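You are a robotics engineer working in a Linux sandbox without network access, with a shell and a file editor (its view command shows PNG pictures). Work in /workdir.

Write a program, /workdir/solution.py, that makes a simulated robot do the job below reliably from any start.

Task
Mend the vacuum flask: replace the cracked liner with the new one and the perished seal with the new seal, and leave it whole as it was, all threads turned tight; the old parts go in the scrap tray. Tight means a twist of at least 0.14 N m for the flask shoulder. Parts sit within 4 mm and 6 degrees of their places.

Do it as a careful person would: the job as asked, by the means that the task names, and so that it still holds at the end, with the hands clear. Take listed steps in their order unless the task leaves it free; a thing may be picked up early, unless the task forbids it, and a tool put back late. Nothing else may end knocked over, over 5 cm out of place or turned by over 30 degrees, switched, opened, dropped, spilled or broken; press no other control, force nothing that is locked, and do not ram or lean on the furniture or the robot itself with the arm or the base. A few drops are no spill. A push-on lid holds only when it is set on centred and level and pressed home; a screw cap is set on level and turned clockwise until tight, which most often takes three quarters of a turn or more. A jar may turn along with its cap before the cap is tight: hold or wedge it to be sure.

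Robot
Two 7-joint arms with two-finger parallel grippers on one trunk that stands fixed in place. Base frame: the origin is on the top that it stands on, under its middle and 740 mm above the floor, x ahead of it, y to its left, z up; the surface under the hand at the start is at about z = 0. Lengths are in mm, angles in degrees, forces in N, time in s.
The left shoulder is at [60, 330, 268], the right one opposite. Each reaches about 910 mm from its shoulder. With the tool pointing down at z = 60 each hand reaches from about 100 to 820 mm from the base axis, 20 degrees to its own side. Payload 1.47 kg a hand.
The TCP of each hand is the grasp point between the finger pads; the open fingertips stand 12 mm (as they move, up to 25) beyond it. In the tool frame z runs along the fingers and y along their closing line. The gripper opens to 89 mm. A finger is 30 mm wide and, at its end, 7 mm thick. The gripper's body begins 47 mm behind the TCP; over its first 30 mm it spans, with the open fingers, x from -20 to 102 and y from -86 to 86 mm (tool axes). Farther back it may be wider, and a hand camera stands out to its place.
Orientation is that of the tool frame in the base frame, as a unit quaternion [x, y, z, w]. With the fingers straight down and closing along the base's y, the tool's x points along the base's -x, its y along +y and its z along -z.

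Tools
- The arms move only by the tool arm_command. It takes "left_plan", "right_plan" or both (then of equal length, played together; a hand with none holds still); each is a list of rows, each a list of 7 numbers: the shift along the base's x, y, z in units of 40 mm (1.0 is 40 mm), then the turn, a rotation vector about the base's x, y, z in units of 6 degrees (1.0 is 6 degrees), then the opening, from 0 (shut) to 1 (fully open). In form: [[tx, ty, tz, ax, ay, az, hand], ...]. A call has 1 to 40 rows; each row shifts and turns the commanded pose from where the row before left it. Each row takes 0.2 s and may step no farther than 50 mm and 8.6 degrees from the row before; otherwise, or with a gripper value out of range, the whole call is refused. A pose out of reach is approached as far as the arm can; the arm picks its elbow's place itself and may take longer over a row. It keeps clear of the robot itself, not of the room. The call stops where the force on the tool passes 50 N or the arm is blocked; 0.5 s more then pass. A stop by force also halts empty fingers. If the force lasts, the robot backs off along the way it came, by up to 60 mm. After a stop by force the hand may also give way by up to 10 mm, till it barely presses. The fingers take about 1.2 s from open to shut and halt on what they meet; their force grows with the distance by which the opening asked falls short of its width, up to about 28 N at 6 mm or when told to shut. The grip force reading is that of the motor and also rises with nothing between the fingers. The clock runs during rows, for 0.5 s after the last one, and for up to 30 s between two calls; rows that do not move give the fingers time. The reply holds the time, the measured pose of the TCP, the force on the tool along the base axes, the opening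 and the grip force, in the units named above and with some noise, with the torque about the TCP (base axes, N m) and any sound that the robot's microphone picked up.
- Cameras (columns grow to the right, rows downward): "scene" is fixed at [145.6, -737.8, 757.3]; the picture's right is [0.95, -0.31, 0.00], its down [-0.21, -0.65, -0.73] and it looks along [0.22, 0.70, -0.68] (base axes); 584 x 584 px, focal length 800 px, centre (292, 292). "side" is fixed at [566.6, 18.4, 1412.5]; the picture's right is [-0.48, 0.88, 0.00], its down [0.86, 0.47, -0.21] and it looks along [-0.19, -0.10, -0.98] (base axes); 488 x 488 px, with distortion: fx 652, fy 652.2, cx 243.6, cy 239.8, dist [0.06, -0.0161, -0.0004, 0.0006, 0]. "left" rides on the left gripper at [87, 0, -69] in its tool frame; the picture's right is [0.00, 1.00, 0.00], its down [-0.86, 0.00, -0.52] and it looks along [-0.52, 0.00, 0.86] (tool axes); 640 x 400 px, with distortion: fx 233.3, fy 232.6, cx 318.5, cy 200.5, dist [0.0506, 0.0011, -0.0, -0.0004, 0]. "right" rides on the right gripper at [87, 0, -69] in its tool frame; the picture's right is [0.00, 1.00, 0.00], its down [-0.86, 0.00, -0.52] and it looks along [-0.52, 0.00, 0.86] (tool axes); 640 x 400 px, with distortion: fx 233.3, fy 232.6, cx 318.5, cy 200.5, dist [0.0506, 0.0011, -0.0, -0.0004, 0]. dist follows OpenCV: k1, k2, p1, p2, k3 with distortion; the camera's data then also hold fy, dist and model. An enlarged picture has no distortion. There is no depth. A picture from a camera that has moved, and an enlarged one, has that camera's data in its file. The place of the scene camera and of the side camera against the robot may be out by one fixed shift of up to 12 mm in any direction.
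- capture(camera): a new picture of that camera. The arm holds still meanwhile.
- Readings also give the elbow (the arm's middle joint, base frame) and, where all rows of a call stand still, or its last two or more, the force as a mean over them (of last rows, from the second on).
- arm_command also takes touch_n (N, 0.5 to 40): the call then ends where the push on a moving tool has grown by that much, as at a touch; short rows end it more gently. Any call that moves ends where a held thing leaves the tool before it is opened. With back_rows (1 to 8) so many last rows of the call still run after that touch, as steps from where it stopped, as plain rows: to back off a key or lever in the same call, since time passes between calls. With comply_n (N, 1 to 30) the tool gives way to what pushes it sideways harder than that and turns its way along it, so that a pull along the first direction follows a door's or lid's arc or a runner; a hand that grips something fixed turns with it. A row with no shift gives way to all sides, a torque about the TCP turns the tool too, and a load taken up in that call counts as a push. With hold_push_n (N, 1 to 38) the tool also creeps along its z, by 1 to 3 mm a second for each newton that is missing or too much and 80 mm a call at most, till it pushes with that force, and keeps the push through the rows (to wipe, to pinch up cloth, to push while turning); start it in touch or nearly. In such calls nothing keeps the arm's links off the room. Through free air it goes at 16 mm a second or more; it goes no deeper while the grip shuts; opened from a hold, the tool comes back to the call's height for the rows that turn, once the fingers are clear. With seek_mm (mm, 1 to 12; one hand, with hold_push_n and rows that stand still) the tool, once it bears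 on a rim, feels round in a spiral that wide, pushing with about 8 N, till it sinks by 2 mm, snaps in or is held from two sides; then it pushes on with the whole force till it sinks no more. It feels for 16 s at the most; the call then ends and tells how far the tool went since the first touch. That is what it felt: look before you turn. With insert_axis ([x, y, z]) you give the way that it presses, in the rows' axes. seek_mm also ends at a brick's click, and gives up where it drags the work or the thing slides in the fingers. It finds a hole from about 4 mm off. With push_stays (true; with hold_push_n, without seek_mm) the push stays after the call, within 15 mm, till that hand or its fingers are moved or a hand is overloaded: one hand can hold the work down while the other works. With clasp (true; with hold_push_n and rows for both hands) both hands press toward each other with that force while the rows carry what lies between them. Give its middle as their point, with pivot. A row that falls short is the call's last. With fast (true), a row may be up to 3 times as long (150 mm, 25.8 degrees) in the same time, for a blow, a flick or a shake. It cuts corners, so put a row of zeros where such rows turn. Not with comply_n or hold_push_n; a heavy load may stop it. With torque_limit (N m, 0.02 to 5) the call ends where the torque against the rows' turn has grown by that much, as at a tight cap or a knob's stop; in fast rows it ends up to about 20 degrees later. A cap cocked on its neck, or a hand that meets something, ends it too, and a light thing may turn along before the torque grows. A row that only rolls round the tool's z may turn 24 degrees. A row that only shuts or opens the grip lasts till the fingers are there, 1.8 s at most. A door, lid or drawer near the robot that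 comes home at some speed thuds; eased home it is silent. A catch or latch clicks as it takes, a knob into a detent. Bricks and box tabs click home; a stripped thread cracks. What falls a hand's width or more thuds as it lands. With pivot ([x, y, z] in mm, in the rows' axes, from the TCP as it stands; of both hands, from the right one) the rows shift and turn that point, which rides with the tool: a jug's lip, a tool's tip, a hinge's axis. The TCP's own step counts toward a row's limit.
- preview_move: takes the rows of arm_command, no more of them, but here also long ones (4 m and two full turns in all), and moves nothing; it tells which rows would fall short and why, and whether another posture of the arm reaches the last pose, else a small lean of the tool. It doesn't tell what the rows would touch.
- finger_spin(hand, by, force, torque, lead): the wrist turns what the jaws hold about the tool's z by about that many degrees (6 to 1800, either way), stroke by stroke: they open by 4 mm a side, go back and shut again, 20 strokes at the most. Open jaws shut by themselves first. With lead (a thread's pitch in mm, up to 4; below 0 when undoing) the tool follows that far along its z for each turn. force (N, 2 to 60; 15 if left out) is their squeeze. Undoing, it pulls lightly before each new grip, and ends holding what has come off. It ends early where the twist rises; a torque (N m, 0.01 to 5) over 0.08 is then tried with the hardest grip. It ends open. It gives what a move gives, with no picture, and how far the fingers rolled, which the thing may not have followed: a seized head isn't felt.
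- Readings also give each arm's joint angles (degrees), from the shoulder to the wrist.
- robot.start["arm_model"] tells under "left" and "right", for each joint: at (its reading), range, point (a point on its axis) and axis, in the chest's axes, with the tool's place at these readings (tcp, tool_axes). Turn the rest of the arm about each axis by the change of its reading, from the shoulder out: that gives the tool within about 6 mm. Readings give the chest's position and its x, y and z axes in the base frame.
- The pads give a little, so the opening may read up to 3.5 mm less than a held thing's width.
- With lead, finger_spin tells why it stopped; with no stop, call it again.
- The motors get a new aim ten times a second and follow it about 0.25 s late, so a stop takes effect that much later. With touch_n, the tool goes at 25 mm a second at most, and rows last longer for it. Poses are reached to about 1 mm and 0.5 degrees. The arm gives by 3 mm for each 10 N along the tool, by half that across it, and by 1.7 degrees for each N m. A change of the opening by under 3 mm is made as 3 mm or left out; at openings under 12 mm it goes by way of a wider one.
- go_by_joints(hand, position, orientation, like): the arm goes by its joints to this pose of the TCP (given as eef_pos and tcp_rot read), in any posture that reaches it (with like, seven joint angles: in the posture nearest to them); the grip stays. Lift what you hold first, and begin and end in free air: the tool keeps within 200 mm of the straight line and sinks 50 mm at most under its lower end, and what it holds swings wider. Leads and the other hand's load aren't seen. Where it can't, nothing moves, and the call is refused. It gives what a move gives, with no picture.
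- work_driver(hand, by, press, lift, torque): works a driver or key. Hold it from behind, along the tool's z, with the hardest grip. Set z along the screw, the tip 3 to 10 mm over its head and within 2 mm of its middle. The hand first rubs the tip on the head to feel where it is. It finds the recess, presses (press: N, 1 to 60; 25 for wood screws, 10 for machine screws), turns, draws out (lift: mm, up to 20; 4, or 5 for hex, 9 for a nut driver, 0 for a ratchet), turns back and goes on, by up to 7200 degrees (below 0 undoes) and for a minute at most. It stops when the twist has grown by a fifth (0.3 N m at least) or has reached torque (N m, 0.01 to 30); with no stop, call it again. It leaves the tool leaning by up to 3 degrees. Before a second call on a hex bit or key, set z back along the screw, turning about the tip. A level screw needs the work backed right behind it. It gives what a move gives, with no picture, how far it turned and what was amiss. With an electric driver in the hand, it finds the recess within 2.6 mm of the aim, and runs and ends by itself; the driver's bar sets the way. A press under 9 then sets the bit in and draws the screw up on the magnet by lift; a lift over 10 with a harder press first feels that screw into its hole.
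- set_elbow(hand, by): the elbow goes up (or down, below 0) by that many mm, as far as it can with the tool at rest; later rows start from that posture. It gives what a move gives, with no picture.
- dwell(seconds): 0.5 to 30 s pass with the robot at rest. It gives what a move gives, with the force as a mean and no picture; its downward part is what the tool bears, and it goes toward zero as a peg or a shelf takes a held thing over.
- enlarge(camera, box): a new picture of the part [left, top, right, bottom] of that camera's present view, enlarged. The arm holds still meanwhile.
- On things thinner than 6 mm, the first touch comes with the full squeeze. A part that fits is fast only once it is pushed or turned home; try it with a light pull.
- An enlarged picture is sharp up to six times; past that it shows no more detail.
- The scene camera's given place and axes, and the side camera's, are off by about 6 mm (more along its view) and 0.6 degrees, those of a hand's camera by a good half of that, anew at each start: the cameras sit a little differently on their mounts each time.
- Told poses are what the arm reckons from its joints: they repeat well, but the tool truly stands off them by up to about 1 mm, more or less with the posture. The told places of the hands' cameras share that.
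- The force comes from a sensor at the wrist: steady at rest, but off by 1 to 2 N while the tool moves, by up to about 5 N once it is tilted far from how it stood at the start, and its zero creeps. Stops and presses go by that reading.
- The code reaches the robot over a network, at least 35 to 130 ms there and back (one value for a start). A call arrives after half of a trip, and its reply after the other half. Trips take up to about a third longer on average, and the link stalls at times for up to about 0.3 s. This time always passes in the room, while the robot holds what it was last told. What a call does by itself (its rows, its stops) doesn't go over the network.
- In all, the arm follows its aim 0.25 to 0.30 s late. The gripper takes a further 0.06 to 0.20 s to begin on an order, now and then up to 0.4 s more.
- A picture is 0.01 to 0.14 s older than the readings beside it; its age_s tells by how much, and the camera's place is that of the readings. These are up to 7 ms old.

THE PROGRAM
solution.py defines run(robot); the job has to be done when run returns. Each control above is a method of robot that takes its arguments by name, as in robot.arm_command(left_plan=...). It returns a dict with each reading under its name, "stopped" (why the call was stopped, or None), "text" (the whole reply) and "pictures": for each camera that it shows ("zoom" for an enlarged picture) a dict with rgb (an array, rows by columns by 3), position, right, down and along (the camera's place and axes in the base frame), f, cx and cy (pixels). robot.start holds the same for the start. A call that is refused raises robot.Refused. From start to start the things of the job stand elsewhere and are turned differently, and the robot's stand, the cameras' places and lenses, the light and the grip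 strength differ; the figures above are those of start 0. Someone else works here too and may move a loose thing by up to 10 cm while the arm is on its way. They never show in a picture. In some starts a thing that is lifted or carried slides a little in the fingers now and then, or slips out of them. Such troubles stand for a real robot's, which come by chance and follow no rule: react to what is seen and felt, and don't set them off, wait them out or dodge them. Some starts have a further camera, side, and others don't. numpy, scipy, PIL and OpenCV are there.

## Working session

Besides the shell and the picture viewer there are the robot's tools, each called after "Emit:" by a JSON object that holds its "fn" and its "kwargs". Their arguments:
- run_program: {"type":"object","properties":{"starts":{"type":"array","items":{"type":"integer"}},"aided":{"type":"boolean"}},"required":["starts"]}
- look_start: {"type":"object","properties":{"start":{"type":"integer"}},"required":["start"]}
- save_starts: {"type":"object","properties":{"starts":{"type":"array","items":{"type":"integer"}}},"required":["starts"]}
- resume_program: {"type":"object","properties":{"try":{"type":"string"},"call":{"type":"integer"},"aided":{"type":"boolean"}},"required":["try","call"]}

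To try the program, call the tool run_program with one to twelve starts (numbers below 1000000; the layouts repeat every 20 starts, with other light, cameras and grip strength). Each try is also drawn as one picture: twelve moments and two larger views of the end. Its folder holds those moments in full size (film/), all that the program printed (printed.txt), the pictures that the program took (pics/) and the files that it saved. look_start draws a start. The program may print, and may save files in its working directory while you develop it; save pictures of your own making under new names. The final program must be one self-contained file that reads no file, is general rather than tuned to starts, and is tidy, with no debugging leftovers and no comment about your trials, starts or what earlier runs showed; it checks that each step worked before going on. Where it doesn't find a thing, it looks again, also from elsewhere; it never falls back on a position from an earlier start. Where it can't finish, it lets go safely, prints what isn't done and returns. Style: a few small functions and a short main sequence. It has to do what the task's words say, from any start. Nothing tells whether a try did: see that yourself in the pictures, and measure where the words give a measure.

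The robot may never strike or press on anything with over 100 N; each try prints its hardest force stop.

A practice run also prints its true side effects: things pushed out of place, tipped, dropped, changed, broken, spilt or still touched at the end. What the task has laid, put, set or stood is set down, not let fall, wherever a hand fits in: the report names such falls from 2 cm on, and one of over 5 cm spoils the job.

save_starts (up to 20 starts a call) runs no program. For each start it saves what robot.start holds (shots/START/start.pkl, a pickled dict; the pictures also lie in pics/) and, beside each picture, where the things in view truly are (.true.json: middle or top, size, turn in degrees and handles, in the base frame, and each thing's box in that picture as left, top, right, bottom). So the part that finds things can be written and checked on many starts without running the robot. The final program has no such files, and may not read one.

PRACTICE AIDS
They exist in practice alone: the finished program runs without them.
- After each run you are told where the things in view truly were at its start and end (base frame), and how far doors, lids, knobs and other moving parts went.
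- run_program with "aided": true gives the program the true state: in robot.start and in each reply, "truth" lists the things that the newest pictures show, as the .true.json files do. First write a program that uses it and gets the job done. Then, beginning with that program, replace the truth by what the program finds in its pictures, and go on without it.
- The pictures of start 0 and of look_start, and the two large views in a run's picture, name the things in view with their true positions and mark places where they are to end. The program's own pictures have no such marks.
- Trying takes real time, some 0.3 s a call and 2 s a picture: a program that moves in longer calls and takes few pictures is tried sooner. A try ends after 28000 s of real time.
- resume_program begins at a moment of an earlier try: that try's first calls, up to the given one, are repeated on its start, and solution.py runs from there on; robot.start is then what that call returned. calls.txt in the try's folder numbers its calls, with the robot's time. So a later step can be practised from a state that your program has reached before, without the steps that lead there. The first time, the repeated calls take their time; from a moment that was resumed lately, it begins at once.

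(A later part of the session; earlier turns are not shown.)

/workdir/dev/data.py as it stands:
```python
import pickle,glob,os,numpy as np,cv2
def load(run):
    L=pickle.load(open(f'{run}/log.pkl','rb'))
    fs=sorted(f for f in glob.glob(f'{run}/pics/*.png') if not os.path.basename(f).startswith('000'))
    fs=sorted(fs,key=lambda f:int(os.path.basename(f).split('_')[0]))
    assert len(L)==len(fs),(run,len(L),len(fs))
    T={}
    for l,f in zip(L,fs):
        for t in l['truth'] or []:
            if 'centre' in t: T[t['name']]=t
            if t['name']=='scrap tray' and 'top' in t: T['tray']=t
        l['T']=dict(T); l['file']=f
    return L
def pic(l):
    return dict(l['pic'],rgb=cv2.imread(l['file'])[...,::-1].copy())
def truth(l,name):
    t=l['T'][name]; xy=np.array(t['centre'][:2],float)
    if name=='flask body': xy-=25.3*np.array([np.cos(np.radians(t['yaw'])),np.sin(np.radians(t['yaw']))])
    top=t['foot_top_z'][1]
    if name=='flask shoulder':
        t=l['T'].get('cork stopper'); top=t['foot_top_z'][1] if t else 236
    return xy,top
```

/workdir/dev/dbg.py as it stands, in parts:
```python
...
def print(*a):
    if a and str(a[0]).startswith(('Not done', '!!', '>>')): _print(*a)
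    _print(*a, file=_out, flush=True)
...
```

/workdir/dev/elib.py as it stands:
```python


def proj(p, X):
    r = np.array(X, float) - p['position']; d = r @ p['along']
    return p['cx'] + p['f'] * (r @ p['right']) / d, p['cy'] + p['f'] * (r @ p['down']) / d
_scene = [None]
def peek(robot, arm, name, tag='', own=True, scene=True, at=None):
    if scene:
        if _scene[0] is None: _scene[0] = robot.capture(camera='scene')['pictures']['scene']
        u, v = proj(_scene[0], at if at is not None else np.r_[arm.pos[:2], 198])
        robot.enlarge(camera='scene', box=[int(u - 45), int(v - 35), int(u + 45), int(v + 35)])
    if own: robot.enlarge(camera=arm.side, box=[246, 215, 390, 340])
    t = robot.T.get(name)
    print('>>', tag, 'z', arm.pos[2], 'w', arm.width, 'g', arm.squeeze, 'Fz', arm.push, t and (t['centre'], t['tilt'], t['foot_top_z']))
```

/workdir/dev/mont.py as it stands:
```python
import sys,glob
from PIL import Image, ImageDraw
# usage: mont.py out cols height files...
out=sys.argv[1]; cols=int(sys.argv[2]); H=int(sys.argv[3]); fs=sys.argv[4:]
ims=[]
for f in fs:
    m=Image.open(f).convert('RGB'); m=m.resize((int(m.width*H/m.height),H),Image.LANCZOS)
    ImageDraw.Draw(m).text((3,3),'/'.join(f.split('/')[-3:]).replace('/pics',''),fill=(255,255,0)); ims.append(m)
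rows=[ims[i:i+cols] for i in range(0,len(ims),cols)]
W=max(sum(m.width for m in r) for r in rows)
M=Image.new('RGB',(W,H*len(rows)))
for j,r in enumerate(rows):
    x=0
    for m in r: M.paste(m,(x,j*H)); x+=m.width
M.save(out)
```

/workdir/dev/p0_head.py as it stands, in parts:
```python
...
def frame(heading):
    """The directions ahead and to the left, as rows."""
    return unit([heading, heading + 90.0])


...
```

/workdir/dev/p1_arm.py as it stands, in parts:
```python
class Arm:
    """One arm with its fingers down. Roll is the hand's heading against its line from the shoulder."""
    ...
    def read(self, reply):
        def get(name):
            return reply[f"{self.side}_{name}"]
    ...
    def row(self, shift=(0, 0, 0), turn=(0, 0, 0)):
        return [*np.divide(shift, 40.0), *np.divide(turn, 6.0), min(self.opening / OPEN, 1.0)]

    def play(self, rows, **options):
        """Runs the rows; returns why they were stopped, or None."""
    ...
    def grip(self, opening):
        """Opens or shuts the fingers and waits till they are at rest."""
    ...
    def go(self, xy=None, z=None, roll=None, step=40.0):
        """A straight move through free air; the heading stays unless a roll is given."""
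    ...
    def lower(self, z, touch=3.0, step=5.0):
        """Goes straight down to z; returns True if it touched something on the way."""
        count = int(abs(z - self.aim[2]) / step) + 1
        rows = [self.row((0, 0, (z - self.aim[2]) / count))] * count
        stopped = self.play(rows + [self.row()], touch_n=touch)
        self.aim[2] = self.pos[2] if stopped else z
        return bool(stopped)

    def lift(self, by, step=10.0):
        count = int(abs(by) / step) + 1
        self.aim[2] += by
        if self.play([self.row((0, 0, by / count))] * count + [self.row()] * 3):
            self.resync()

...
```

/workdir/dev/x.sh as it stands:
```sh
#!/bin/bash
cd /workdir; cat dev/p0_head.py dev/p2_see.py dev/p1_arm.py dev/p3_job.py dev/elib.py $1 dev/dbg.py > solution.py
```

Emit:
{"fn": "resume_program", "kwargs": {"try": "033_start7", "call": 173, "aided": true}}

```text
start 7: the program ran to its end; ended at 438 s after 60 calls; force stops 1, the hardest at 50 N; side effects: none; picture: runs/035_start7/film.png
truly, at the start (base frame, mm): flask body middle [258.0, -64.0, 68.0], turned -69.0 degrees; new liner middle [497.0, -381.0, 96.0], turned -103.0 degrees; new seal middle [424.0, -229.0, 6.0], turned 75.0 degrees; flask cover middle [249.0, -40.0, 207.0], turned -69.0 degrees; flask shoulder middle [249.0, -40.0, 166.0], turned -69.0 degrees; scrap tray top [383.0, 150.0, 4.0], turned 90.0 degrees; scrap tray middle [383.0, 150.0, 18.0], turned -90.0 degrees; flask leaflet middle [634.0, -16.0, 133.0], turned -83.0 degrees
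truly, at the end (base frame, mm): flask body middle [268.0, -53.0, 68.0], turned -40.0 degrees; new liner middle [250.0, -36.0, 103.0], turned -36.0 degrees; new seal middle [423.0, -229.0, 6.0], turned 75.0 degrees; pouring ring middle [340.0, -341.0, 88.0], turned -164.0 degrees; cork stopper middle [339.0, -341.0, 84.0], turned -164.0 degrees; flask cover middle [431.0, -93.0, 36.0], turned -178.0 degrees; flask shoulder middle [340.0, -341.0, 43.0], turned -164.0 degrees; cracked liner middle [341.0, 164.0, 97.0], turned -46.0 degrees; scrap tray top [383.0, 150.0, 4.0], turned 90.0 degrees; liner carton middle [497.0, -381.0, 25.0], turned -103.0 degrees; flask leaflet middle [634.0, -16.0, 133.0], turned -83.0 degrees; scrap tray middle [383.0, 150.0, 18.0], turned -90.0 degrees; spares carton middle [683.0, -580.0, 60.0], turned -86.0 degrees
>> ask 43 (43.2, 0.1) z 35.5 w 43.2 g 0.1 Fz -0.18 ([424.0, -229.0, 6.0], 0, [0.0, 12.0])
>> ask 41.6 (42.0, 1.7) z 35.1 w 41.1 g 0.0 Fz -0.22 ([424.0, -229.0, 6.0], 0, [0.0, 12.0])
>> ask 40 (40.8, 2.2) z 34.9 w 41.1 g 1.7 Fz -0.31 ([423.0, -229.0, 7.0], 0, [1.0, 13.0])
>> ask 38 (38.4, 2.0) z 35.3 w 38.4 g 2.0 Fz -0.35 ([423.0, -229.0, 9.0], 0, [3.0, 15.0])
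>> ask 36 (36.7, 2.4) z 35.1 w 36.0 g 0.1 Fz -0.28 ([423.0, -229.0, 6.0], 0, [0.0, 12.0])
>> ask 33 (33.2, 3.1) z 44.4 w 32.5 g 0.1 Fz -0.26 ([423.0, -229.0, 6.0], 0, [0.0, 12.0])
>> ask 30 (30.4, 2.3) z 41.0 w 29.2 g 0.0 Fz -0.3 ([423.0, -229.0, 6.0], 0, [0.0, 12.0])
>> ask 26 (26.4, 0.0) z 46.9 w 26.4 g 0.0 Fz -0.2 ([423.0, -229.0, 6.0], 0, [0.0, 12.0])
>> ask 22 (22.4, 0.0) z 47.0 w 22.4 g 0.2 Fz -0.3 ([423.0, -229.0, 6.0], 0, [0.0, 12.0])
>> ask 18 (18.4, 0.0) z 47.2 w 18.4 g 0.0 Fz -0.22 ([423.0, -229.0, 6.0], 0, [0.0, 12.0])
>> ask 0 (0.0, 22.9) z 47.0 w 0.0 g 23.0 Fz -0.15 ([423.0, -229.0, 6.0], 0, [0.0, 12.0])
```

```bash
cd /workdir
awk '/STEP scrap_the_liner/{f=1} f' runs/033_start11/log.txt | awk '/straddle:cracked/{g=1} g' | head -7 | cut -c1-165 | sed 's/ j=.*\]//'; for s in 0 2 3 4 5 6 7 8 9 10; do grep -h "SEAL" runs/030_start$s/log.txt | tr '\n' '|' | cut -c1-200; echo; done
```

```text
 115 r capture straddle:cracked liner
   PEAK straddle [ 387.9 -197.9] 0.74
 116  223.7 r 9 {'touch_n': 3.0} p=[388.3, -197.8, 189.3] h=20 F=[0.1, 0.6, -0.4] M=[-0.09, 0.01, 0.0] w=57.7 g=0.0
 117  225.4 r 3  p=[388.4, -197.8, 189.4] h=20 F=[0.18, 0.4, -0.31] M=[-0.07, 0.02, 0.01] w=35.6 g=23.4
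 118  227.4 r 7  p=[387.7, -198.0, 204.3] h=20 F=[0.08, 0.28, -2.41] M=[-0.04, 0.0, -0.02] w=35.6 g=22.6
 119  229.3 r 7  p=[388.3, -198.3, 329.5] h=20 F=[0.3, 0.4, -2.5] M=[-0.07, 0.04, 0.0] w=35.6 g=22.9
 120  231.5 r 8  p=[389.6, 56.2, 429.9] h=-30 F=[0.1, 0.3, -2.6] M=[-0.05, 0.01, 0.0] w=35.6 g=22.9









grep: runs/030_start0/log.txt: No such file or directory
grep: runs/030_start2/log.txt: No such file or directory
grep: runs/030_start3/log.txt: No such file or directory
grep: runs/030_start4/log.txt: No such file or directory
grep: runs/030_start5/log.txt: No such file or directory
grep: runs/030_start6/log.txt: No such file or directory
grep: runs/030_start7/log.txt: No such file or directory
grep: runs/030_start8/log.txt: No such file or directory
grep: runs/030_start9/log.txt: No such file or directory
grep: runs/030_start10/log.txt: No such file or directory
```

```bash
cd /workdir && ls runs/030_start0 | head; for s in 0 2 3 4 5 6 7 8 9 10; do cat runs/030_start$s/*.txt | grep -h "SEAL" | tr '\n' '|' | cut -c1-260; echo; done
```

```text
calls.txt
film
film.png
log.pkl
pics
printed.txt
solution.py
   SEAL ask 41.7 w 41.2 g 0.3 F -0.41000000000000003|   SEAL up w 42.0 g 0.0 F -0.24000000000000002|   SEAL ask 41.400000000000006 w 40.8 g 2.2 F -1.4|   SEAL ask 41.800000000000004 w 41.6 g 0.5 F -0.38|   SEAL up w 41.6 g 0.4 F -0.33|

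   SEAL ask 41.7 w 42.8 g 2.5 F -0.03|   SEAL up w 42.3 g 0.8 F -0.2|

   SEAL ask 41.7 w 42.4 g 1.5 F -0.15000000000000002|   SEAL up w 41.6 g 0.0 F -0.13|

   SEAL ask 41.7 w 43.6 g 4.8 F -0.17|   SEAL up w 42.0 g 0.5 F -0.30000000000000004|

   SEAL ask 41.7 w 42.3 g 1.1 F -0.4|   SEAL up w 42.3 g 0.5 F -0.48000000000000004|

   SEAL ask 41.7 w 51.6 g 0.0 F -0.05000000000000002|   SEAL up w 42.0 g 0.4 F -0.08000000000000002|

   SEAL ask 41.7 w 42.3 g 0.4 F -0.19999999999999998|   SEAL up w 42.3 g 0.3 F -0.03|

   SEAL ask 41.7 w 42.8 g 2.4 F -0.26999999999999996|   SEAL up w 41.2 g 0.7 F 0.07999999999999999|   SEAL ask 41.400000000000006 w 41.5 g 0.4 F -0.6199999999999999|   SEAL up w 41.5 g 0.1 F -0.14|

   SEAL ask 41.7 w 42.4 g 0.8 F -0.20999999999999996|   SEAL up w 42.0 g 0.4 F -0.15999999999999998|
```

```bash
cd /workdir && cat >> dev/elib.py <<'E'
def tr(robot, arm, name):
    robot.enlarge(camera=arm.side, box=[246, 215, 390, 340]); t = robot.T.get(name)
    return f"{t['centre'][:2]} t{t['tilt']} {t['foot_top_z']}"
def rise(arm, z, step=3):
    for _ in range(4):
        if arm.aim[2] < z - 0.7: arm.lift(z - arm.aim[2], step=step)
def st(arm): return f"w{arm.width} g{arm.squeeze} F{arm.push:.1f}"
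E
cat > dev/e5.py <<'E'


def run(robot):
    side = 'left' if robot.start['left_eef_pos'][2] < 300 else 'right'
    arm = Arm(robot, side); N = 'perished seal'
    arm.opening = 56
    for pinch in [42.2, 41.9, 41.6, 41.3, 41.0, 40.7, 40.4, 40.0]:
        arm.grip(56); arm.lower(189)
        arm.grip(pinch); arm.play([arm.row()] * 3); a = st(arm); f0 = arm.push
        rise(arm, 194); b = st(arm)
        rise(arm, 215); c = st(arm)
        hang = arm.push < f0 - 1.3
        if not hang: arm.grip(38)
        d = st(arm); t1 = tr(robot, arm, N)
        if hang: arm.lower(185, touch=3)
        if arm.width < 40: arm.grip(41.5)
        arm.grip(56)
        print('>>', pinch, a, '|', b, '|', c, '|', d, t1, '=>', tr(robot, arm, N))
E
dev/x.sh dev/e5.py
```

```text
(no output)
```

Emit:
{"fn": "resume_program", "kwargs": {"try": "033_start2", "call": 88, "aided": true}}

```text
start 2: the program ran to its end; ended at 315 s after 101 calls; force stops 0; side effects: none; picture: runs/036_start2/film.png
truly, at the start (base frame, mm): flask body middle [181.0, 50.0, 68.0], turned -130.0 degrees; new liner middle [327.0, -299.0, 96.0], turned -99.0 degrees; new seal middle [323.0, 84.0, 6.0], turned 155.0 degrees; flask cover middle [198.0, 70.0, 207.0], turned -130.0 degrees; flask shoulder middle [198.0, 70.0, 166.0], turned -130.0 degrees; scrap tray top [283.0, 250.0, 4.0], turned 90.0 degrees; scrap tray middle [283.0, 250.0, 18.0], turned -90.0 degrees
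truly, at the end (base frame, mm): flask body middle [190.0, 46.0, 68.0], turned -111.0 degrees; new liner middle [327.0, -299.0, 96.0], turned -99.0 degrees; new seal middle [323.0, 84.0, 6.0], turned 155.0 degrees; pouring ring middle [489.0, -184.0, 88.0], turned 49.0 degrees; cork stopper middle [489.0, -184.0, 84.0], turned 49.0 degrees; flask cover middle [311.0, -84.0, 36.0], turned -130.0 degrees; flask shoulder middle [489.0, -184.0, 43.0], turned 49.0 degrees; cracked liner middle [200.0, 70.0, 103.0], turned -110.0 degrees; perished seal middle [200.0, 71.0, 192.0], turned -109.0 degrees; scrap tray top [283.0, 250.0, 4.0], turned 90.0 degrees; scrap tray middle [283.0, 250.0, 18.0], turned -90.0 degrees; flask leaflet middle [518.0, 139.0, 133.0], turned -91.0 degrees; liner carton middle [327.0, -299.0, 25.0], turned -99.0 degrees
>> 42.2 w42.8 g2.4 F-0.1 | w42.3 g0.7 F-0.4 | w42.3 g0.4 F-0.4 | w38.8 g0.0 F-0.5 [199.0, 70.0] t1 [197.0, 209.0] => [198.0, 70.0] t0 [186.0, 198.0]
>> 41.9 w42.8 g1.4 F-0.3 | w42.3 g0.8 F-0.4 | w42.3 g0.2 F-0.2 | w38.1 g0.9 F-0.2 [199.0, 70.0] t0 [195.0, 207.0] => [199.0, 70.0] t0 [186.0, 198.0]
>> 41.6 w42.8 g3.2 F-0.3 | w42.3 g2.5 F-0.2 | w41.7 g1.3 F-0.6 | w38.1 g1.1 F-0.4 [198.0, 70.0] t0 [194.0, 206.0] => [199.0, 70.0] t0 [186.0, 198.0]
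>> 41.3 w42.8 g3.2 F-0.0 | w42.8 g2.4 F-0.4 | w41.7 g0.5 F-0.3 | w38.1 g1.1 F-0.3 [199.0, 70.0] t0 [194.0, 206.0] => [199.0, 70.0] t0 [186.0, 198.0]
>> 41.0 w42.8 g3.0 F-0.2 | w41.7 g0.5 F-0.0 | w41.7 g0.1 F-0.4 | w38.1 g1.1 F-0.4 [200.0, 70.0] t1 [196.0, 209.0] => [199.0, 70.0] t0 [186.0, 198.0]
>> 40.7 w42.8 g3.9 F-0.0 | w41.1 g0.6 F-0.7 | w41.1 g1.2 F-0.2 | w38.4 g0.2 F-0.2 [199.0, 71.0] t1 [196.0, 208.0] => [199.0, 71.0] t0 [186.0, 198.0]
>> 40.4 w42.8 g4.5 F-0.1 | w43.2 g5.2 F-0.4 | w40.5 g0.5 F-0.5 | w38.1 g0.9 F-0.5 [199.0, 71.0] t1 [194.0, 207.0] => [199.0, 71.0] t0 [186.0, 198.0]
>> 40.0 w42.8 g5.2 F-0.3 | w40.8 g1.1 F-0.9 | w40.5 g0.8 F-0.4 | w37.6 g0.3 F-0.4 [200.0, 71.0] t1 [194.0, 206.0] => [200.0, 71.0] t0 [186.0, 198.0]
```

Emit:
{"fn": "resume_program", "kwargs": {"try": "033_start7", "call": 91, "aided": true}}

```text
start 7: the program ran to its end; ended at 331 s after 103 calls; force stops 0; side effects: none; picture: runs/037_start7/film.png
truly, at the start (base frame, mm): flask body middle [258.0, -64.0, 68.0], turned -69.0 degrees; new liner middle [497.0, -381.0, 96.0], turned -103.0 degrees; new seal middle [424.0, -229.0, 6.0], turned 75.0 degrees; flask cover middle [249.0, -40.0, 207.0], turned -69.0 degrees; flask shoulder middle [249.0, -40.0, 166.0], turned -69.0 degrees; scrap tray top [383.0, 150.0, 4.0], turned 90.0 degrees; scrap tray middle [383.0, 150.0, 18.0], turned -90.0 degrees; flask leaflet middle [634.0, -16.0, 133.0], turned -83.0 degrees
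truly, at the end (base frame, mm): flask body middle [268.0, -53.0, 68.0], turned -40.0 degrees; new liner middle [497.0, -381.0, 96.0], turned -103.0 degrees; new seal middle [424.0, -229.0, 6.0], turned 75.0 degrees; pouring ring middle [340.0, -341.0, 88.0], turned -164.0 degrees; cork stopper middle [339.0, -341.0, 84.0], turned -164.0 degrees; flask cover middle [431.0, -93.0, 36.0], turned -178.0 degrees; flask shoulder middle [340.0, -341.0, 43.0], turned -164.0 degrees; cracked liner middle [249.0, -36.0, 103.0], turned -45.0 degrees; perished seal middle [249.0, -36.0, 192.0], turned -45.0 degrees; scrap tray top [383.0, 150.0, 4.0], turned 90.0 degrees; scrap tray middle [383.0, 150.0, 18.0], turned -90.0 degrees; flask leaflet middle [634.0, -16.0, 133.0], turned -83.0 degrees
>> 42.2 w42.8 g0.9 F-0.1 | w42.3 g0.9 F-0.2 | w42.3 g1.2 F-0.3 | w38.8 g0.1 F-0.3 [249.0, -37.0] t0 [193.0, 206.0] => [249.0, -37.0] t0 [186.0, 198.0]
>> 41.9 w42.8 g1.7 F-0.1 | w42.8 g1.6 F-0.3 | w42.3 g0.9 F-0.3 | w36.4 g0.6 F-0.3 [249.0, -37.0] t0 [195.0, 207.0] => [249.0, -37.0] t0 [186.0, 198.0]
>> 41.6 w42.8 g3.2 F-0.0 | w42.3 g2.7 F-0.3 | w41.7 g0.4 F-0.3 | w37.2 g0.9 F-0.2 [249.0, -37.0] t0 [194.0, 207.0] => [249.0, -37.0] t0 [186.0, 198.0]
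>> 41.3 w42.8 g4.0 F0.2 | w42.8 g3.1 F-0.1 | w41.1 g0.4 F-0.2 | w40.5 g7.8 F-0.0 [249.0, -36.0] t2 [190.0, 204.0] => [249.0, -36.0] t0 [186.0, 198.0]
>> 41.0 w42.3 g5.8 F0.1 | w42.0 g3.0 F-0.1 | w40.5 g0.1 F-0.2 | w37.6 g0.2 F-0.3 [249.0, -36.0] t1 [194.0, 206.0] => [249.0, -36.0] t0 [186.0, 198.0]
>> 40.7 w42.3 g8.3 F-0.1 | w39.6 g21.4 F-1.4 | w42.3 g6.5 F-0.3 | w42.3 g16.2 F0.1 [249.0, -36.0] t0 [186.0, 198.0] => [249.0, -36.0] t0 [186.0, 198.0]
>> 40.4 w42.0 g5.2 F0.0 | w42.0 g4.4 F-0.1 | w40.5 g1.0 F-0.2 | w38.1 g0.7 F-0.2 [249.0, -36.0] t1 [193.0, 206.0] => [249.0, -36.0] t0 [186.0, 198.0]
>> 40.0 w42.0 g5.4 F0.1 | w40.0 g0.1 F-0.1 | w40.0 g0.8 F-0.3 | w37.6 g0.7 F-0.2 [248.0, -35.0] t3 [193.0, 207.0] => [249.0, -36.0] t0 [186.0, 198.0]
```

```bash
cd /workdir
cat >> dev/elib.py <<'E'
def settle(arm, xy, tol=0.25):
    for i in range(6):
        e = xy - arm.pos[:2]
        if np.linalg.norm(e) < tol: break
        arm.play([arm.row((*e, 0))] + [arm.row()] * 2); arm.aim[:2] += e
    return i
def raise_ring(robot, arm, N, xy):
    out = ''
    for pinch in (41.5, 41.9, 41.0, 41.5):
        arm.grip(58); arm.go(xy); arm.lower(189)
        arm.grip(pinch); f0 = arm.push; out += f' [{st(arm)}'
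        rise(arm, 215)
        if arm.push > f0 - 1.3: arm.grip(38)
        out += f' > {st(arm)} {tr(robot, arm, N)}]'
        if arm.width < 39.5: return True, out
        if arm.push < f0 - 1.3: arm.lower(185, touch=3)
    return False, out
E
cat > dev/e6.py <<'E'


def run(robot):
    side = 'left' if robot.start['left_eef_pos'][2] < 300 else 'right'
    arm = Arm(robot, side); N = 'perished seal'
    arm.opening = 56; arm.lower(189); F = frame(arm.heading)
    for off in [(0, 0), (0, 1), (1, 0), (0, -1), (-1, 0), (0, 1.5), (1.5, 0), (0, -1.5), (-1.5, 0), (0, 2), (2, 0), (0, -2), (-2, 0), (1.5, 1.5), (0, 3), (3, 0)]:
        if tr(robot, arm, N).split(' t')[1].startswith(('0', '1 ', '2 ')):
            arm.lower(189); arm.grip(0); c = arm.pos[:2].copy()
        ok, out = raise_ring(robot, arm, N, c)
        if not ok: print('>> FAIL', out); break
        rise(arm, 222.3); arm.grip(0); p0 = arm.pos[:2].copy(); arm.lift(3, step=3); w = st(arm)
        a0 = (p0 - c) @ F[0]
        goal = c + a0 * F[0] + np.array(off) @ F
        n = settle(arm, goal); arm.lower(arm.aim[2] - 2.3, touch=2); n2 = settle(arm, goal)
        arm.grip(41.5); got = F @ (arm.pos[:2] - c) - [a0, 0]
        arm.grip(56)
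        print('>>', off, got, n, n2, w, '=>', tr(robot, arm, N), out if out.count('[w') > 1 else '')
E
dev/x.sh dev/e6.py
```

```text
(no output)
```

Emit:
{"fn": "resume_program", "kwargs": {"try": "033_start7", "call": 91, "aided": true}}

```text
start 7: the program ran to its end; ended at 767 s after 426 calls; force stops 0; side effects: old seal was dropped, not set down; picture: runs/038_start7/film.png
truly, at the start (base frame, mm): flask body middle [258.0, -64.0, 68.0], turned -69.0 degrees; new liner middle [497.0, -381.0, 96.0], turned -103.0 degrees; new seal middle [424.0, -229.0, 6.0], turned 75.0 degrees; flask cover middle [249.0, -40.0, 207.0], turned -69.0 degrees; flask shoulder middle [249.0, -40.0, 166.0], turned -69.0 degrees; scrap tray top [383.0, 150.0, 4.0], turned 90.0 degrees; scrap tray middle [383.0, 150.0, 18.0], turned -90.0 degrees; flask leaflet middle [634.0, -16.0, 133.0], turned -83.0 degrees
truly, at the end (base frame, mm): flask body middle [268.0, -53.0, 68.0], turned -40.0 degrees; new liner middle [497.0, -381.0, 96.0], turned -103.0 degrees; new seal middle [424.0, -229.0, 6.0], turned 75.0 degrees; pouring ring middle [340.0, -341.0, 88.0], turned -164.0 degrees; cork stopper middle [339.0, -341.0, 84.0], turned -164.0 degrees; flask cover middle [431.0, -93.0, 36.0], turned -178.0 degrees; flask shoulder middle [340.0, -341.0, 43.0], turned -164.0 degrees; cracked liner middle [248.0, -36.0, 103.0], turned -44.0 degrees; perished seal middle [311.0, -61.0, 21.0], turned -74.0 degrees; scrap tray top [383.0, 150.0, 4.0], turned 90.0 degrees; scrap tray middle [383.0, 150.0, 18.0], turned -90.0 degrees; flask leaflet middle [634.0, -16.0, 133.0], turned -83.0 degrees
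>> (0, 0) [-0.   0.1] 5 0 w20.4 g28.2 F-0.2 => [249.0, -37.0] t0 [186.0, 198.0] 
>> (0, 1) [-0.5  0.7] 5 5 w20.4 g27.8 F-0.2 => [248.0, -37.0] t0 [186.0, 198.0] 
>> (1, 0) [ 2. -0.] 5 5 w20.4 g27.9 F-0.2 => [250.0, -32.0] t27 [177.0, 213.0]  [w42.8 g2.9 F-0.0 > w39.6 g4.2 F0.7 [249.0, -36.0] t3 [191.0, 207.0]] [w42.3 g1.1 F-0.1 > w36.7 g0.6 F-0.1 [249.0, -36.0] t0 [195.0, 207.0]]
>> (0, -1) [-0.2 -0.5] 5 5 w20.4 g28.2 F-0.1 => [311.0, -60.0] t89 [-10.0, 53.0] 
>> (-1, 0) [-1.   0.1] 2 0 w0.0 g22.5 F-0.2 => [311.0, -60.0] t89 [-10.0, 53.0] 
>> (0, 1.5) [-0.7  1.6] 5 5 w0.0 g21.7 F-0.2 => [311.0, -60.0] t89 [-10.0, 53.0] 
>> (1.5, 0) [ 1.6 -0. ] 1 0 w0.0 g20.5 F-0.2 => [311.0, -60.0] t89 [-10.0, 53.0] 
>> (0, -1.5) [-0.4 -0.7] 5 5 w0.0 g22.9 F-0.1 => [311.0, -60.0] t89 [-10.0, 53.0] 
>> (-1.5, 0) [-1.1  0.8] 5 5 w0.0 g21.5 F-0.0 => [311.0, -61.0] t90 [-10.0, 53.0] 
>> (0, 2) [0.4 2. ] 5 5 w0.0 g22.1 F-0.0 => [311.0, -61.0] t90 [-10.0, 53.0] 
>> (2, 0) [ 2.  -0.1] 4 0 w0.0 g19.7 F-0.1 => [311.0, -61.0] t90 [-10.0, 52.0] 
>> (0, -2) [ 0.8 -1.6] 5 5 w0.0 g22.2 F-0.1 => [311.0, -61.0] t90 [-10.0, 52.0] 
>> (-2, 0) [-2.1 -0.3] 5 5 w0.0 g21.0 F2.4 => [311.0, -61.0] t90 [-10.0, 52.0] 
>> (1.5, 1.5) [0.7 1.4] 4 5 w0.0 g22.2 F-0.2 => [311.0, -61.0] t90 [-10.0, 52.0] 
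>> (0, 3) [-0.3  3.2] 5 5 w0.0 g23.0 F-0.2 => [311.0, -61.0] t90 [-10.0, 52.0] 
>> (3, 0) [ 2.6 -0.1] 5 5 w0.0 g22.4 F-0.2 => [311.0, -61.0] t90 [-10.0, 52.0]
```

```bash
cd /workdir && awk '/^>> \(1, 0\)/{f=1} f' runs/038_start7/log.txt | head -42 | cut -c1-200 | sed 's/ j=\[[^]]*\]//; s/ M=\[[^]]*\]//'
```

```text
>> (1, 0) [ 2. -0.] 5 5 w20.4 g27.9 F-0.2 => [250.0, -32.0] t27 [177.0, 213.0]  [w42.8 g2.9 F-0.0 > w39.6 g4.2 F0.7 [249.0, -36.0] t3 [191.0, 207.0]] [w42.3 g1.1 F-0.1 > w36.7 g0.6 F-0.1 [249.0, -36.0
  97 r enlarge :
  98  322.3 r 3  p=[249.3, -34.1, 223.0] h=60 F=[-0.11, 0.22, 0.04] w=59.2 g=0.1
  99  323.6 r 3  p=[249.3, -34.1, 223.0] h=60 F=[-0.12, 0.21, 0.07] w=59.2 g=0.2
 100  324.6 r 2  p=[248.5, -34.9, 223.0] h=60 F=[0.0, 0.3, 0.0] w=59.2 g=0.1
 101  326.9 r 8 {'touch_n': 3.0} p=[248.1, -35.3, 188.6] h=60 F=[0.0, 0.2, 0.0] w=59.2 g=0.0
 102  328.5 r 3  p=[248.1, -35.3, 188.6] h=60 F=[0.14, 0.27, -0.01] w=42.0 g=1.8
 103  331.6 r 12  p=[248.0, -35.2, 214.7] h=60 F=[-0.05, 0.2, -0.08] w=41.1 g=0.0
 104  333.3 r 3  p=[248.0, -35.2, 214.5] h=60 F=[0.04, 0.17, -0.05] w=36.7 g=0.3
 105  334.5 r 3  p=[248.0, -35.2, 214.5] h=60 F=[0.08, 0.14, -0.09] w=36.7 g=0.8
 106 r enlarge :
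      T perished seal [250.0, -32.0, 201.0] yaw -44.0 tilt 21 [185.0, 217.0]
 107  336.5 r 6  p=[248.3, -34.9, 222.0] h=60 F=[-0.11, 0.17, -0.2] w=37.2 g=1.4
 108  338.4 r 3  p=[248.4, -34.8, 222.5] h=60 F=[-0.08, 0.23, 0.26] w=20.4 g=27.9
 109  340.1 r 5  p=[248.3, -34.8, 224.5] h=60 F=[-0.1, 0.27, -0.15] w=20.4 g=28.2
 110  341.3 r 3  p=[249.8, -36.4, 225.4] h=60 F=[0.01, 0.25, -0.21] w=20.4 g=28.0
 111  342.6 r 3  p=[249.9, -35.0, 225.2] h=60 F=[-0.04, 0.23, -0.25] w=20.4 g=28.2
 112  343.8 r 3  p=[249.2, -35.6, 225.1] h=60 F=[0.01, 0.2, -0.21] w=20.4 g=28.1
 113  345.1 r 3  p=[249.3, -35.6, 225.1] h=60 F=[0.01, 0.2, -0.25] w=20.4 g=28.3
 114  346.3 r 3  p=[249.8, -34.8, 225.2] h=60 F=[0.0, 0.19, -0.23] w=20.4 g=27.9
 115  347.6 r 3  p=[249.9, -36.5, 225.1] h=60 F=[-0.01, 0.27, -0.29] w=20.4 g=27.7
 116  348.6 r 2 {'touch_n': 2} p=[249.9, -36.0, 222.8] h=60 F=[-0.1, 0.3, 0.4] w=20.4 g=27.8
 117  349.9 r 3  p=[249.3, -35.6, 222.8] h=60 F=[0.2, 0.2, 0.27] w=20.4 g=27.8
 118  351.1 r 3  p=[249.3, -35.7, 222.7] h=60 F=[0.04, 0.3, -0.13] w=20.4 g=28.0
 119  352.4 r 3  p=[250.1, -34.7, 222.7] h=60 F=[0.03, 0.23, -0.12] w=20.4 g=28.0
 120  353.6 r 3  p=[250.1, -36.1, 222.9] h=60 F=[0.07, 0.11, 0.06] w=20.4 g=27.8
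 121  354.9 r 3  p=[249.1, -35.4, 222.7] h=60 F=[0.03, 0.22, 0.0] w=20.4 g=27.6
 122  356.2 r 3  p=[249.1, -35.4, 222.8] h=60 F=[0.03, 0.23, -0.1] w=20.4 g=27.9
 123  357.8 r 3  p=[249.1, -35.4, 222.8] h=60 F=[0.04, 0.23, -0.04] w=41.7 g=0.1
      NOTE ['heard: thud']
 124  359.5 r 3  p=[249.1, -35.4, 222.8] h=60 F=[0.03, 0.23, -0.06] w=55.6 g=0.1
 125 r enlarge :
      T perished seal [311.0, -60.0, 21.0] yaw -77.0 tilt 89 [-10.0, 53.0]
>> (0, -1) [-0.2 -0.5] 5 5 w20.4 g28.2 F-0.1 => [311.0, -60.0] t89 [-10.0, 53.0] 
 126 r enlarge :
 127  361.0 r 3  p=[249.1, -35.4, 222.7] h=60 F=[0.04, 0.24, -0.06] w=58.8 g=0.1
 128  362.1 r 2  p=[247.8, -35.4, 222.9] h=60 F=[0.0, 0.3, 0.1] w=58.8 g=0.0
 129  364.3 r 8 {'touch_n': 3.0} p=[248.5, -34.8, 188.5] h=60 F=[0.1, 0.2, 0.0] w=58.8 g=0.0
 130  366.0 r 3  p=[248.5, -34.8, 188.5] h=60 F=[0.07, 0.33, -0.05] w=41.7 g=0.0
 131  369.0 r 12  p=[247.9, -34.9, 214.2] h=60 F=[-0.17, 0.36, -0.1] w=41.7 g=0.2
 132  370.3 r 3  p=[248.0, -35.0, 215.1] h=60 F=[-0.09, 0.34, -0.1] w=37.6 g=0.1
 133 r enlarge :
```

```bash
cd /workdir && cat >> dev/elib.py <<'E'
def seated(s): return ' t0 [186' in s or ' t1 [186' in s or ' t1 [185' in s
def nudge(robot, arm, N, c, turns=(90, 0, 45, -45), w=44):
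    out = ''; r0 = arm.roll
    for turn in turns:
        arm.grip(64); arm.go(c); arm.go(z=205); arm.go(roll=r0 + turn)
        arm.grip(w); a = st(arm); arm.grip(64); s = tr(robot, arm, N); out += f' [{turn} {a} {s}]'
        if seated(s): break
    arm.go(roll=r0)
    return seated(s), out
E
cat > dev/e6.py <<'E'


def run(robot):
    side = 'left' if robot.start['left_eef_pos'][2] < 300 else 'right'
    arm = Arm(robot, side); N = 'perished seal'
    arm.opening = 56; arm.lower(189); F = frame(arm.heading)
    for off in [(1, 0), (0, -1), (-1, 0), (0, 1.5), (1.5, 0), (0, -1.5), (-1.5, 0), (0, 2), (2, 0), (0, -2), (-2, 0), (1.5, 1.5), (-1.5, 1.5), (0, 3), (-3, 0)]:
        arm.lower(189); arm.grip(0); c = arm.pos[:2].copy()
        ok, out = raise_ring(robot, arm, N, c)
        if not ok: print('>> FAIL', out); break
        rise(arm, 222.3); arm.grip(0); p0 = arm.pos[:2].copy(); arm.lift(3, step=3)
        a0 = (p0 - c) @ F[0]
        arm.go(c + a0 * F[0] + np.array(off) @ F); arm.lower(arm.aim[2] - 2.5, touch=2)
        arm.grip(41.5); got = F @ (arm.pos[:2] - c) - [a0, 0]
        arm.grip(56); s = tr(robot, arm, N); ok = seated(s); rec = ''
        if not ok: ok, rec = nudge(robot, arm, N, c)
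        print('>>', got, '=>', s, rec, 'R' * (out.count('[w') - 1))
        if not ok: break
E
dev/x.sh dev/e6.py
```

```text
(no output)
```

Emit:
{"fn": "resume_program", "kwargs": {"try": "033_start7", "call": 91, "aided": true}}

```text
start 7: the program ran to its end; ended at 274 s after 62 calls; force stops 0; side effects: none; picture: runs/039_start7/film.png
truly, at the start (base frame, mm): flask body middle [258.0, -64.0, 68.0], turned -69.0 degrees; new liner middle [497.0, -381.0, 96.0], turned -103.0 degrees; new seal middle [424.0, -229.0, 6.0], turned 75.0 degrees; flask cover middle [249.0, -40.0, 207.0], turned -69.0 degrees; flask shoulder middle [249.0, -40.0, 166.0], turned -69.0 degrees; scrap tray top [383.0, 150.0, 4.0], turned 90.0 degrees; scrap tray middle [383.0, 150.0, 18.0], turned -90.0 degrees; flask leaflet middle [634.0, -16.0, 133.0], turned -83.0 degrees
truly, at the end (base frame, mm): flask body middle [270.0, -54.0, 68.0], turned -40.0 degrees; new liner middle [497.0, -381.0, 96.0], turned -103.0 degrees; new seal middle [424.0, -229.0, 6.0], turned 75.0 degrees; pouring ring middle [340.0, -341.0, 88.0], turned -164.0 degrees; cork stopper middle [339.0, -341.0, 84.0], turned -164.0 degrees; flask cover middle [431.0, -93.0, 36.0], turned -178.0 degrees; flask shoulder middle [340.0, -341.0, 43.0], turned -164.0 degrees; cracked liner middle [250.0, -37.0, 103.0], turned -43.0 degrees; perished seal middle [243.0, -33.0, 192.0], turned -45.0 degrees; scrap tray top [383.0, 150.0, 4.0], turned 90.0 degrees; scrap tray middle [383.0, 150.0, 18.0], turned -90.0 degrees; flask leaflet middle [634.0, -16.0, 133.0], turned -83.0 degrees
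>> [0.7 0.7] => [242.0, -32.0] t51 [168.0, 215.0]  [90 w44.0 g0.9 F0.1 [242.0, -32.0] t51 [168.0, 215.0]] [0 w44.0 g0.9 F0.1 [241.0, -32.0] t51 [168.0, 215.0]] [45 w45.2 g3.3 F0.3 [242.0, -32.0] t50 [168.0, 215.0]] [-45 w45.2 g3.4 F1.0 [243.0, -33.0] t48 [169.0, 215.0]] R
```

```bash
cd /workdir && head -42 runs/039_start7/log.txt | cut -c1-200 | sed 's/ j=\[[^]]*\]//; s/ M=\[[^]]*\]//' | grep -v "T flask\|T new\|T scrap\|T tray\|T cork\|T pour\|T liner"; python3 dev/mont.py /tmp/m.png 4 300 $(ls runs/039_start7/pics/*zoom*.png | head -8)
```

```text
      T cracked liner [249.0, -37.0, 103.0] yaw -40.0 tilt 0 [10.0, 195.0]
      T perished seal [249.0, -37.0, 192.0] yaw -40.0 tilt 0 [186.0, 198.0]
   1  191.3 r 4 {'touch_n': 3.0} p=[248.7, -37.4, 189.2] h=60 F=[0.2, 0.2, 0.0] w=55.9 g=0.0
   2  192.4 r 2 {'touch_n': 3.0} p=[248.8, -37.4, 189.3] h=60 F=[0.04, 0.11, -0.21] w=55.9 g=0.1
   3  194.0 r 3  p=[248.8, -37.4, 189.4] h=60 F=[-0.02, 0.14, -0.06] w=42.8 g=27.2
   4  195.7 r 3  p=[248.8, -37.4, 189.3] h=60 F=[0.02, 0.16, -0.2] w=58.0 g=0.1
   5  196.9 r 3  p=[248.7, -37.3, 189.3] h=60 F=[-0.2, 0.0, -0.3] w=58.0 g=0.1
   6  198.0 r 2 {'touch_n': 3.0} p=[248.7, -37.3, 189.3] h=60 F=[-0.1, 0.08, -0.22] w=58.0 g=0.1
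   7  199.8 r 3  p=[248.7, -37.3, 189.3] h=60 F=[-0.09, 0.06, -0.11] w=42.8 g=3.3
   8  201.1 r 3  p=[248.7, -37.3, 189.3] h=60 F=[-0.09, 0.06, -0.07] w=42.8 g=3.0
   9  202.5 r 12  p=[249.0, -37.3, 202.4] h=60 F=[-0.1, 0.1, -2.0] w=40.0 g=19.9 STOP stopped in row 5 (right hand): the held thing left the tool; t
  10  204.8 r 8  p=[249.0, -37.4, 215.2] h=60 F=[-0.15, 0.14, -0.36] w=42.0 g=0.5
  11  206.2 r 3  p=[248.9, -37.4, 215.2] h=60 F=[-0.11, 0.12, 0.13] w=39.3 g=0.1 STOP stopped in row 3 (right hand): the held thing left the tool
  12  208.0 r 3  p=[248.9, -37.4, 215.1] h=60 F=[-0.15, 0.16, -0.19] w=42.8 g=18.0
  13 r enlarge :
  14  209.8 r 3  p=[248.9, -37.5, 215.0] h=60 F=[-0.13, 0.14, -0.26] w=58.5 g=0.1
  15  211.0 r 3  p=[249.0, -37.6, 215.0] h=60 F=[-0.2, 0.1, -0.3] w=58.5 g=0.0
  16  213.1 r 7 {'touch_n': 3.0} p=[248.3, -38.0, 189.6] h=60 F=[0.1, 0.2, -0.3] w=58.5 g=0.1
  17  214.7 r 3  p=[248.4, -38.0, 189.6] h=60 F=[0.04, 0.12, -0.09] w=42.3 g=0.2
  18  217.8 r 12  p=[248.8, -37.8, 215.3] h=60 F=[-0.13, 0.14, -0.33] w=42.3 g=0.4
  19  219.8 r 3  p=[248.9, -37.9, 215.7] h=60 F=[-0.1, 0.17, -0.11] w=38.4 g=0.2
  20 r enlarge :
      T perished seal [249.0, -37.0, 198.0] yaw -42.0 tilt 5 [190.0, 206.0]
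  21  221.7 r 6  p=[248.8, -37.6, 222.0] h=60 F=[-0.14, 0.21, -2.18] w=40.5 g=9.6
  22  224.1 r 3  p=[248.4, -36.7, 224.6] h=60 F=[-0.32, 0.35, -0.62] w=20.7 g=27.7 STOP stopped in row 3 (right hand): the held thing left the tool;
  23  225.8 r 5  p=[248.0, -37.2, 227.1] h=60 F=[-0.65, 0.44, -0.69] w=20.7 g=27.8
  24  226.8 r 2  p=[248.9, -36.3, 226.9] h=60 F=[-0.8, 0.4, 0.0] w=20.7 g=27.6
  25  227.9 r 2 {'touch_n': 2} p=[248.9, -36.0, 225.3] h=60 F=[-0.9, 0.7, 0.4] w=20.7 g=28.2
  26  229.6 r 3  p=[248.7, -36.1, 224.1] h=60 F=[-0.36, 0.33, 0.04] w=42.0 g=0.0
  27  231.2 r 3  p=[248.7, -36.1, 224.1] h=60 F=[-0.13, 0.23, -0.15] w=55.9 g=0.0
  28 r enlarge :
```

View /tmp/m.png

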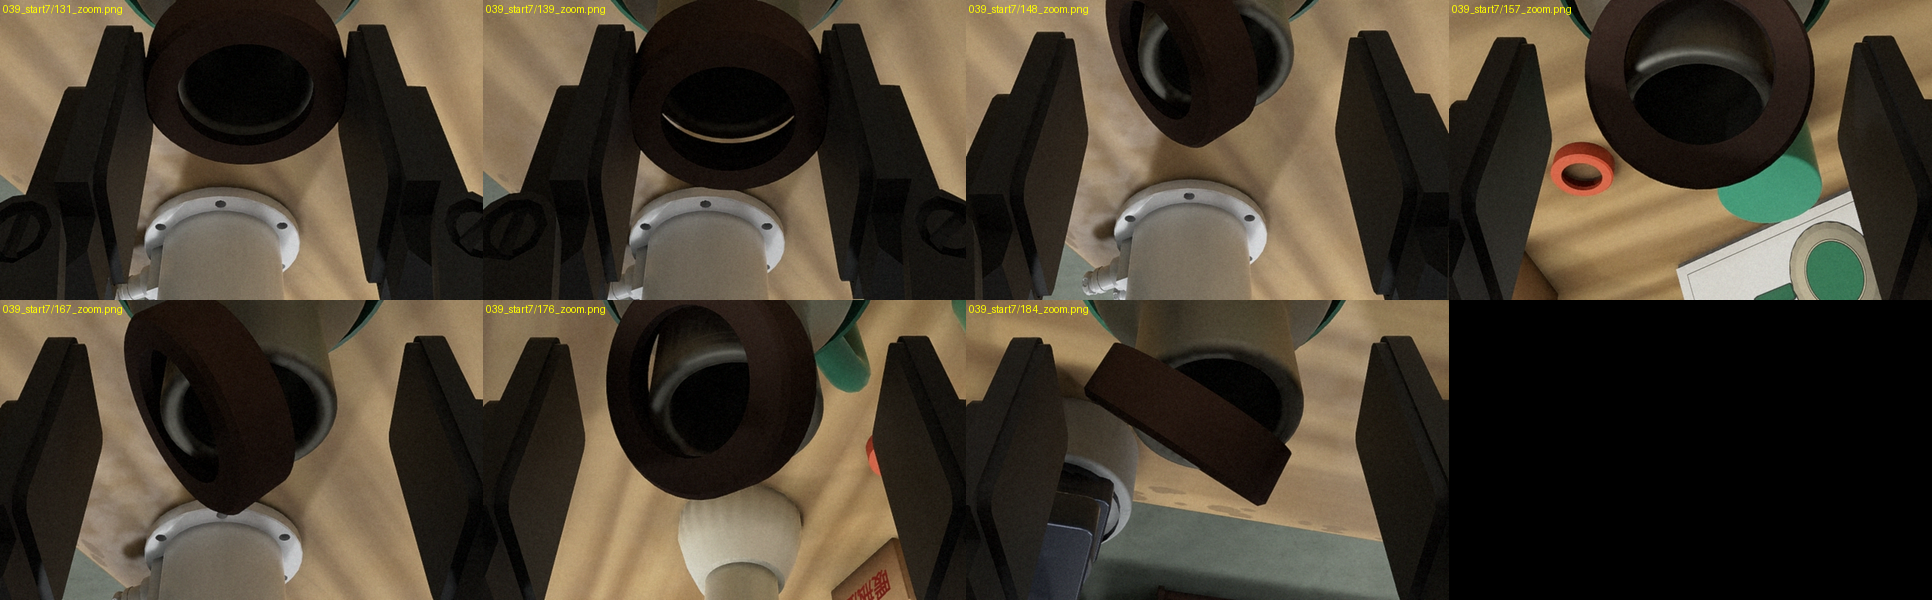

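```bash
cd /workdir && python3 dev/mont.py /tmp/m.png 4 300 $(ls runs/035_start7/pics/*zoom*.png | sed -n '2,4p') runs/034_start2/pics/*zoom*NONE.png 2>/dev/null || python3 dev/mont.py /tmp/m.png 4 300 $(ls runs/035_start7/pics/*zoom*.png | sed -n '2,4p') $(python3 - <<'E'
import sys; sys.path.insert(0,'dev')
from data import *
L=load('runs/033_start11')
print(' '.join(l['file'] for l in L if l['n'] in (95,97,180)))
E
)
```

```text
(no output)
```

View /tmp/m.png

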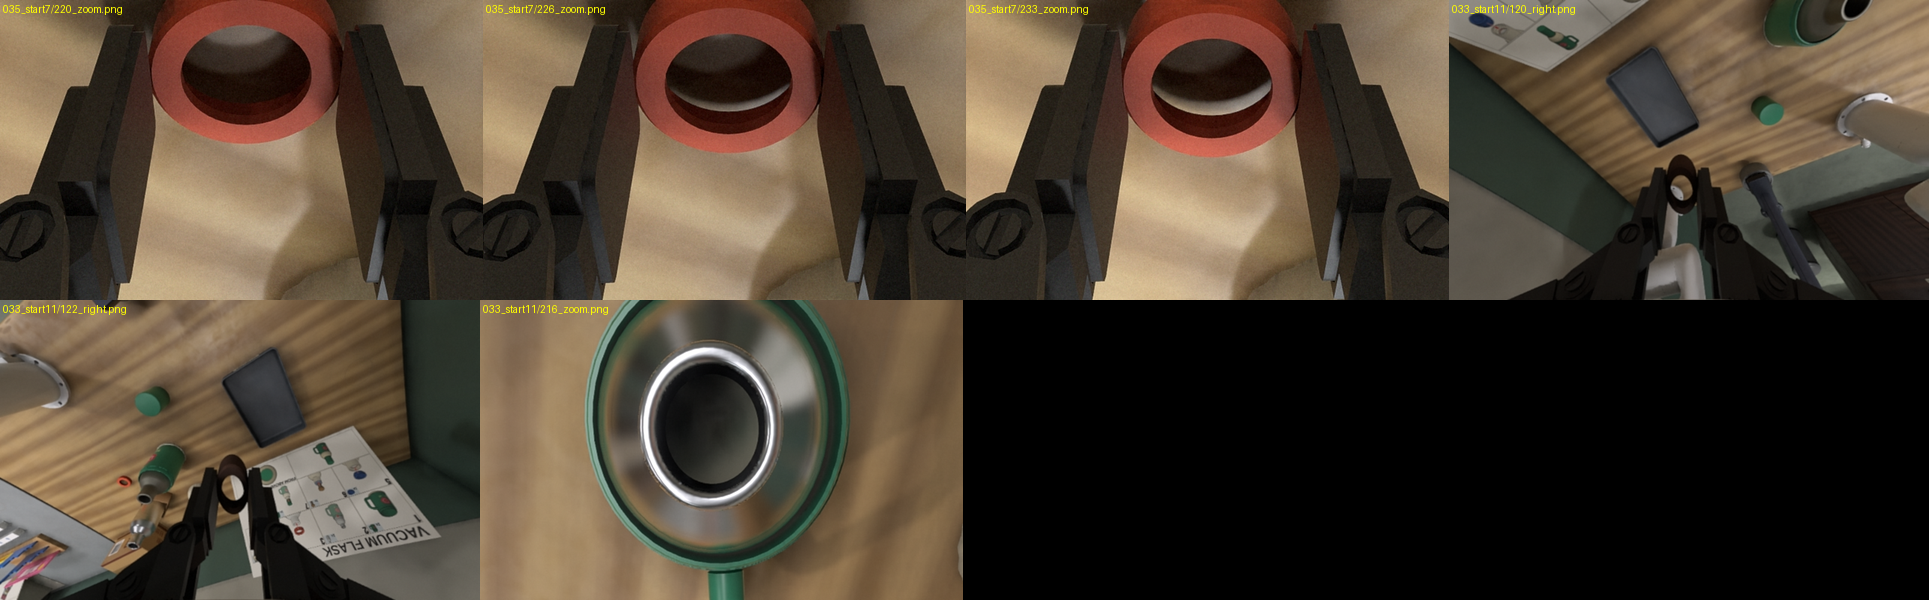

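```bash
cd /workdir
python3 - <<'E'
s=open('dev/elib.py').read()
i=s.index('def raise_ring'); j=s.index('def seated')
s=s[:i]+'''def raise_ring(robot, arm, N, xy, pinches=(42.0, 41.6, 42.3, 41.2, 41.9, 41.5)):
    out = ''
    for pinch in pinches:
        arm.grip(58); arm.go(xy); arm.lower(189)
        arm.grip(pinch); f0 = arm.push; out += f' [{st(arm)}'
        rise(arm, 215)
        if arm.push > f0 - 1.3: arm.grip(38)
        out += f' > {st(arm)}'
        if arm.width < 39.5 and arm.push > f0 - 1.3:
            rise(arm, 222.3); out += f' > {st(arm)}'
            if arm.width < 39.5 and arm.push > f0 - 1.3 and arm.squeeze < 5: return True, out + ']'
        out += f' {tr(robot, arm, N)}]'
        if arm.push < f0 - 1.3: arm.lower(185, touch=3)
    return False, out
'''+s[j:]
open('dev/elib.py','w').write(s)
E
cat > dev/e6.py <<'E'


def run(robot):
    side = 'left' if robot.start['left_eef_pos'][2] < 300 else 'right'
    arm = Arm(robot, side); N = 'perished seal'
    arm.opening = 56; arm.lower(189); F = frame(arm.heading)
    for off in [(1, 0), (0, -1), (-1, 0), (0, 1.5), (1.5, 0), (0, -1.5), (-1.5, 0), (0, 2), (2, 0), (0, -2), (-2, 0), (1.5, 1.5), (-1.5, 1.5), (0, 3), (-3, 0)]:
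        arm.lower(189); arm.grip(0); c = arm.pos[:2].copy()
        ok, out = raise_ring(robot, arm, N, c)
        if not ok: print('>> FAIL', out); break
        arm.grip(0); p0 = arm.pos[:2].copy(); arm.lift(3, step=3); held = tr(robot, arm, N)
        a0 = (p0 - c) @ F[0]
        arm.go(c + a0 * F[0] + np.array(off) @ F); arm.lower(arm.aim[2] - 2.5, touch=2)
        arm.grip(41.5); got = F @ (arm.pos[:2] - c) - [a0, 0]
        arm.grip(56); s = tr(robot, arm, N); ok = seated(s); rec = ''
        if not ok: ok, rec = nudge(robot, arm, N, c)
        print('>>', c, held, got, '=>', s, rec, 'R' * (out.count('[w') - 1))
        print(out)
        if not ok: break
E
dev/x.sh dev/e6.py
```

```text
(no output)
```

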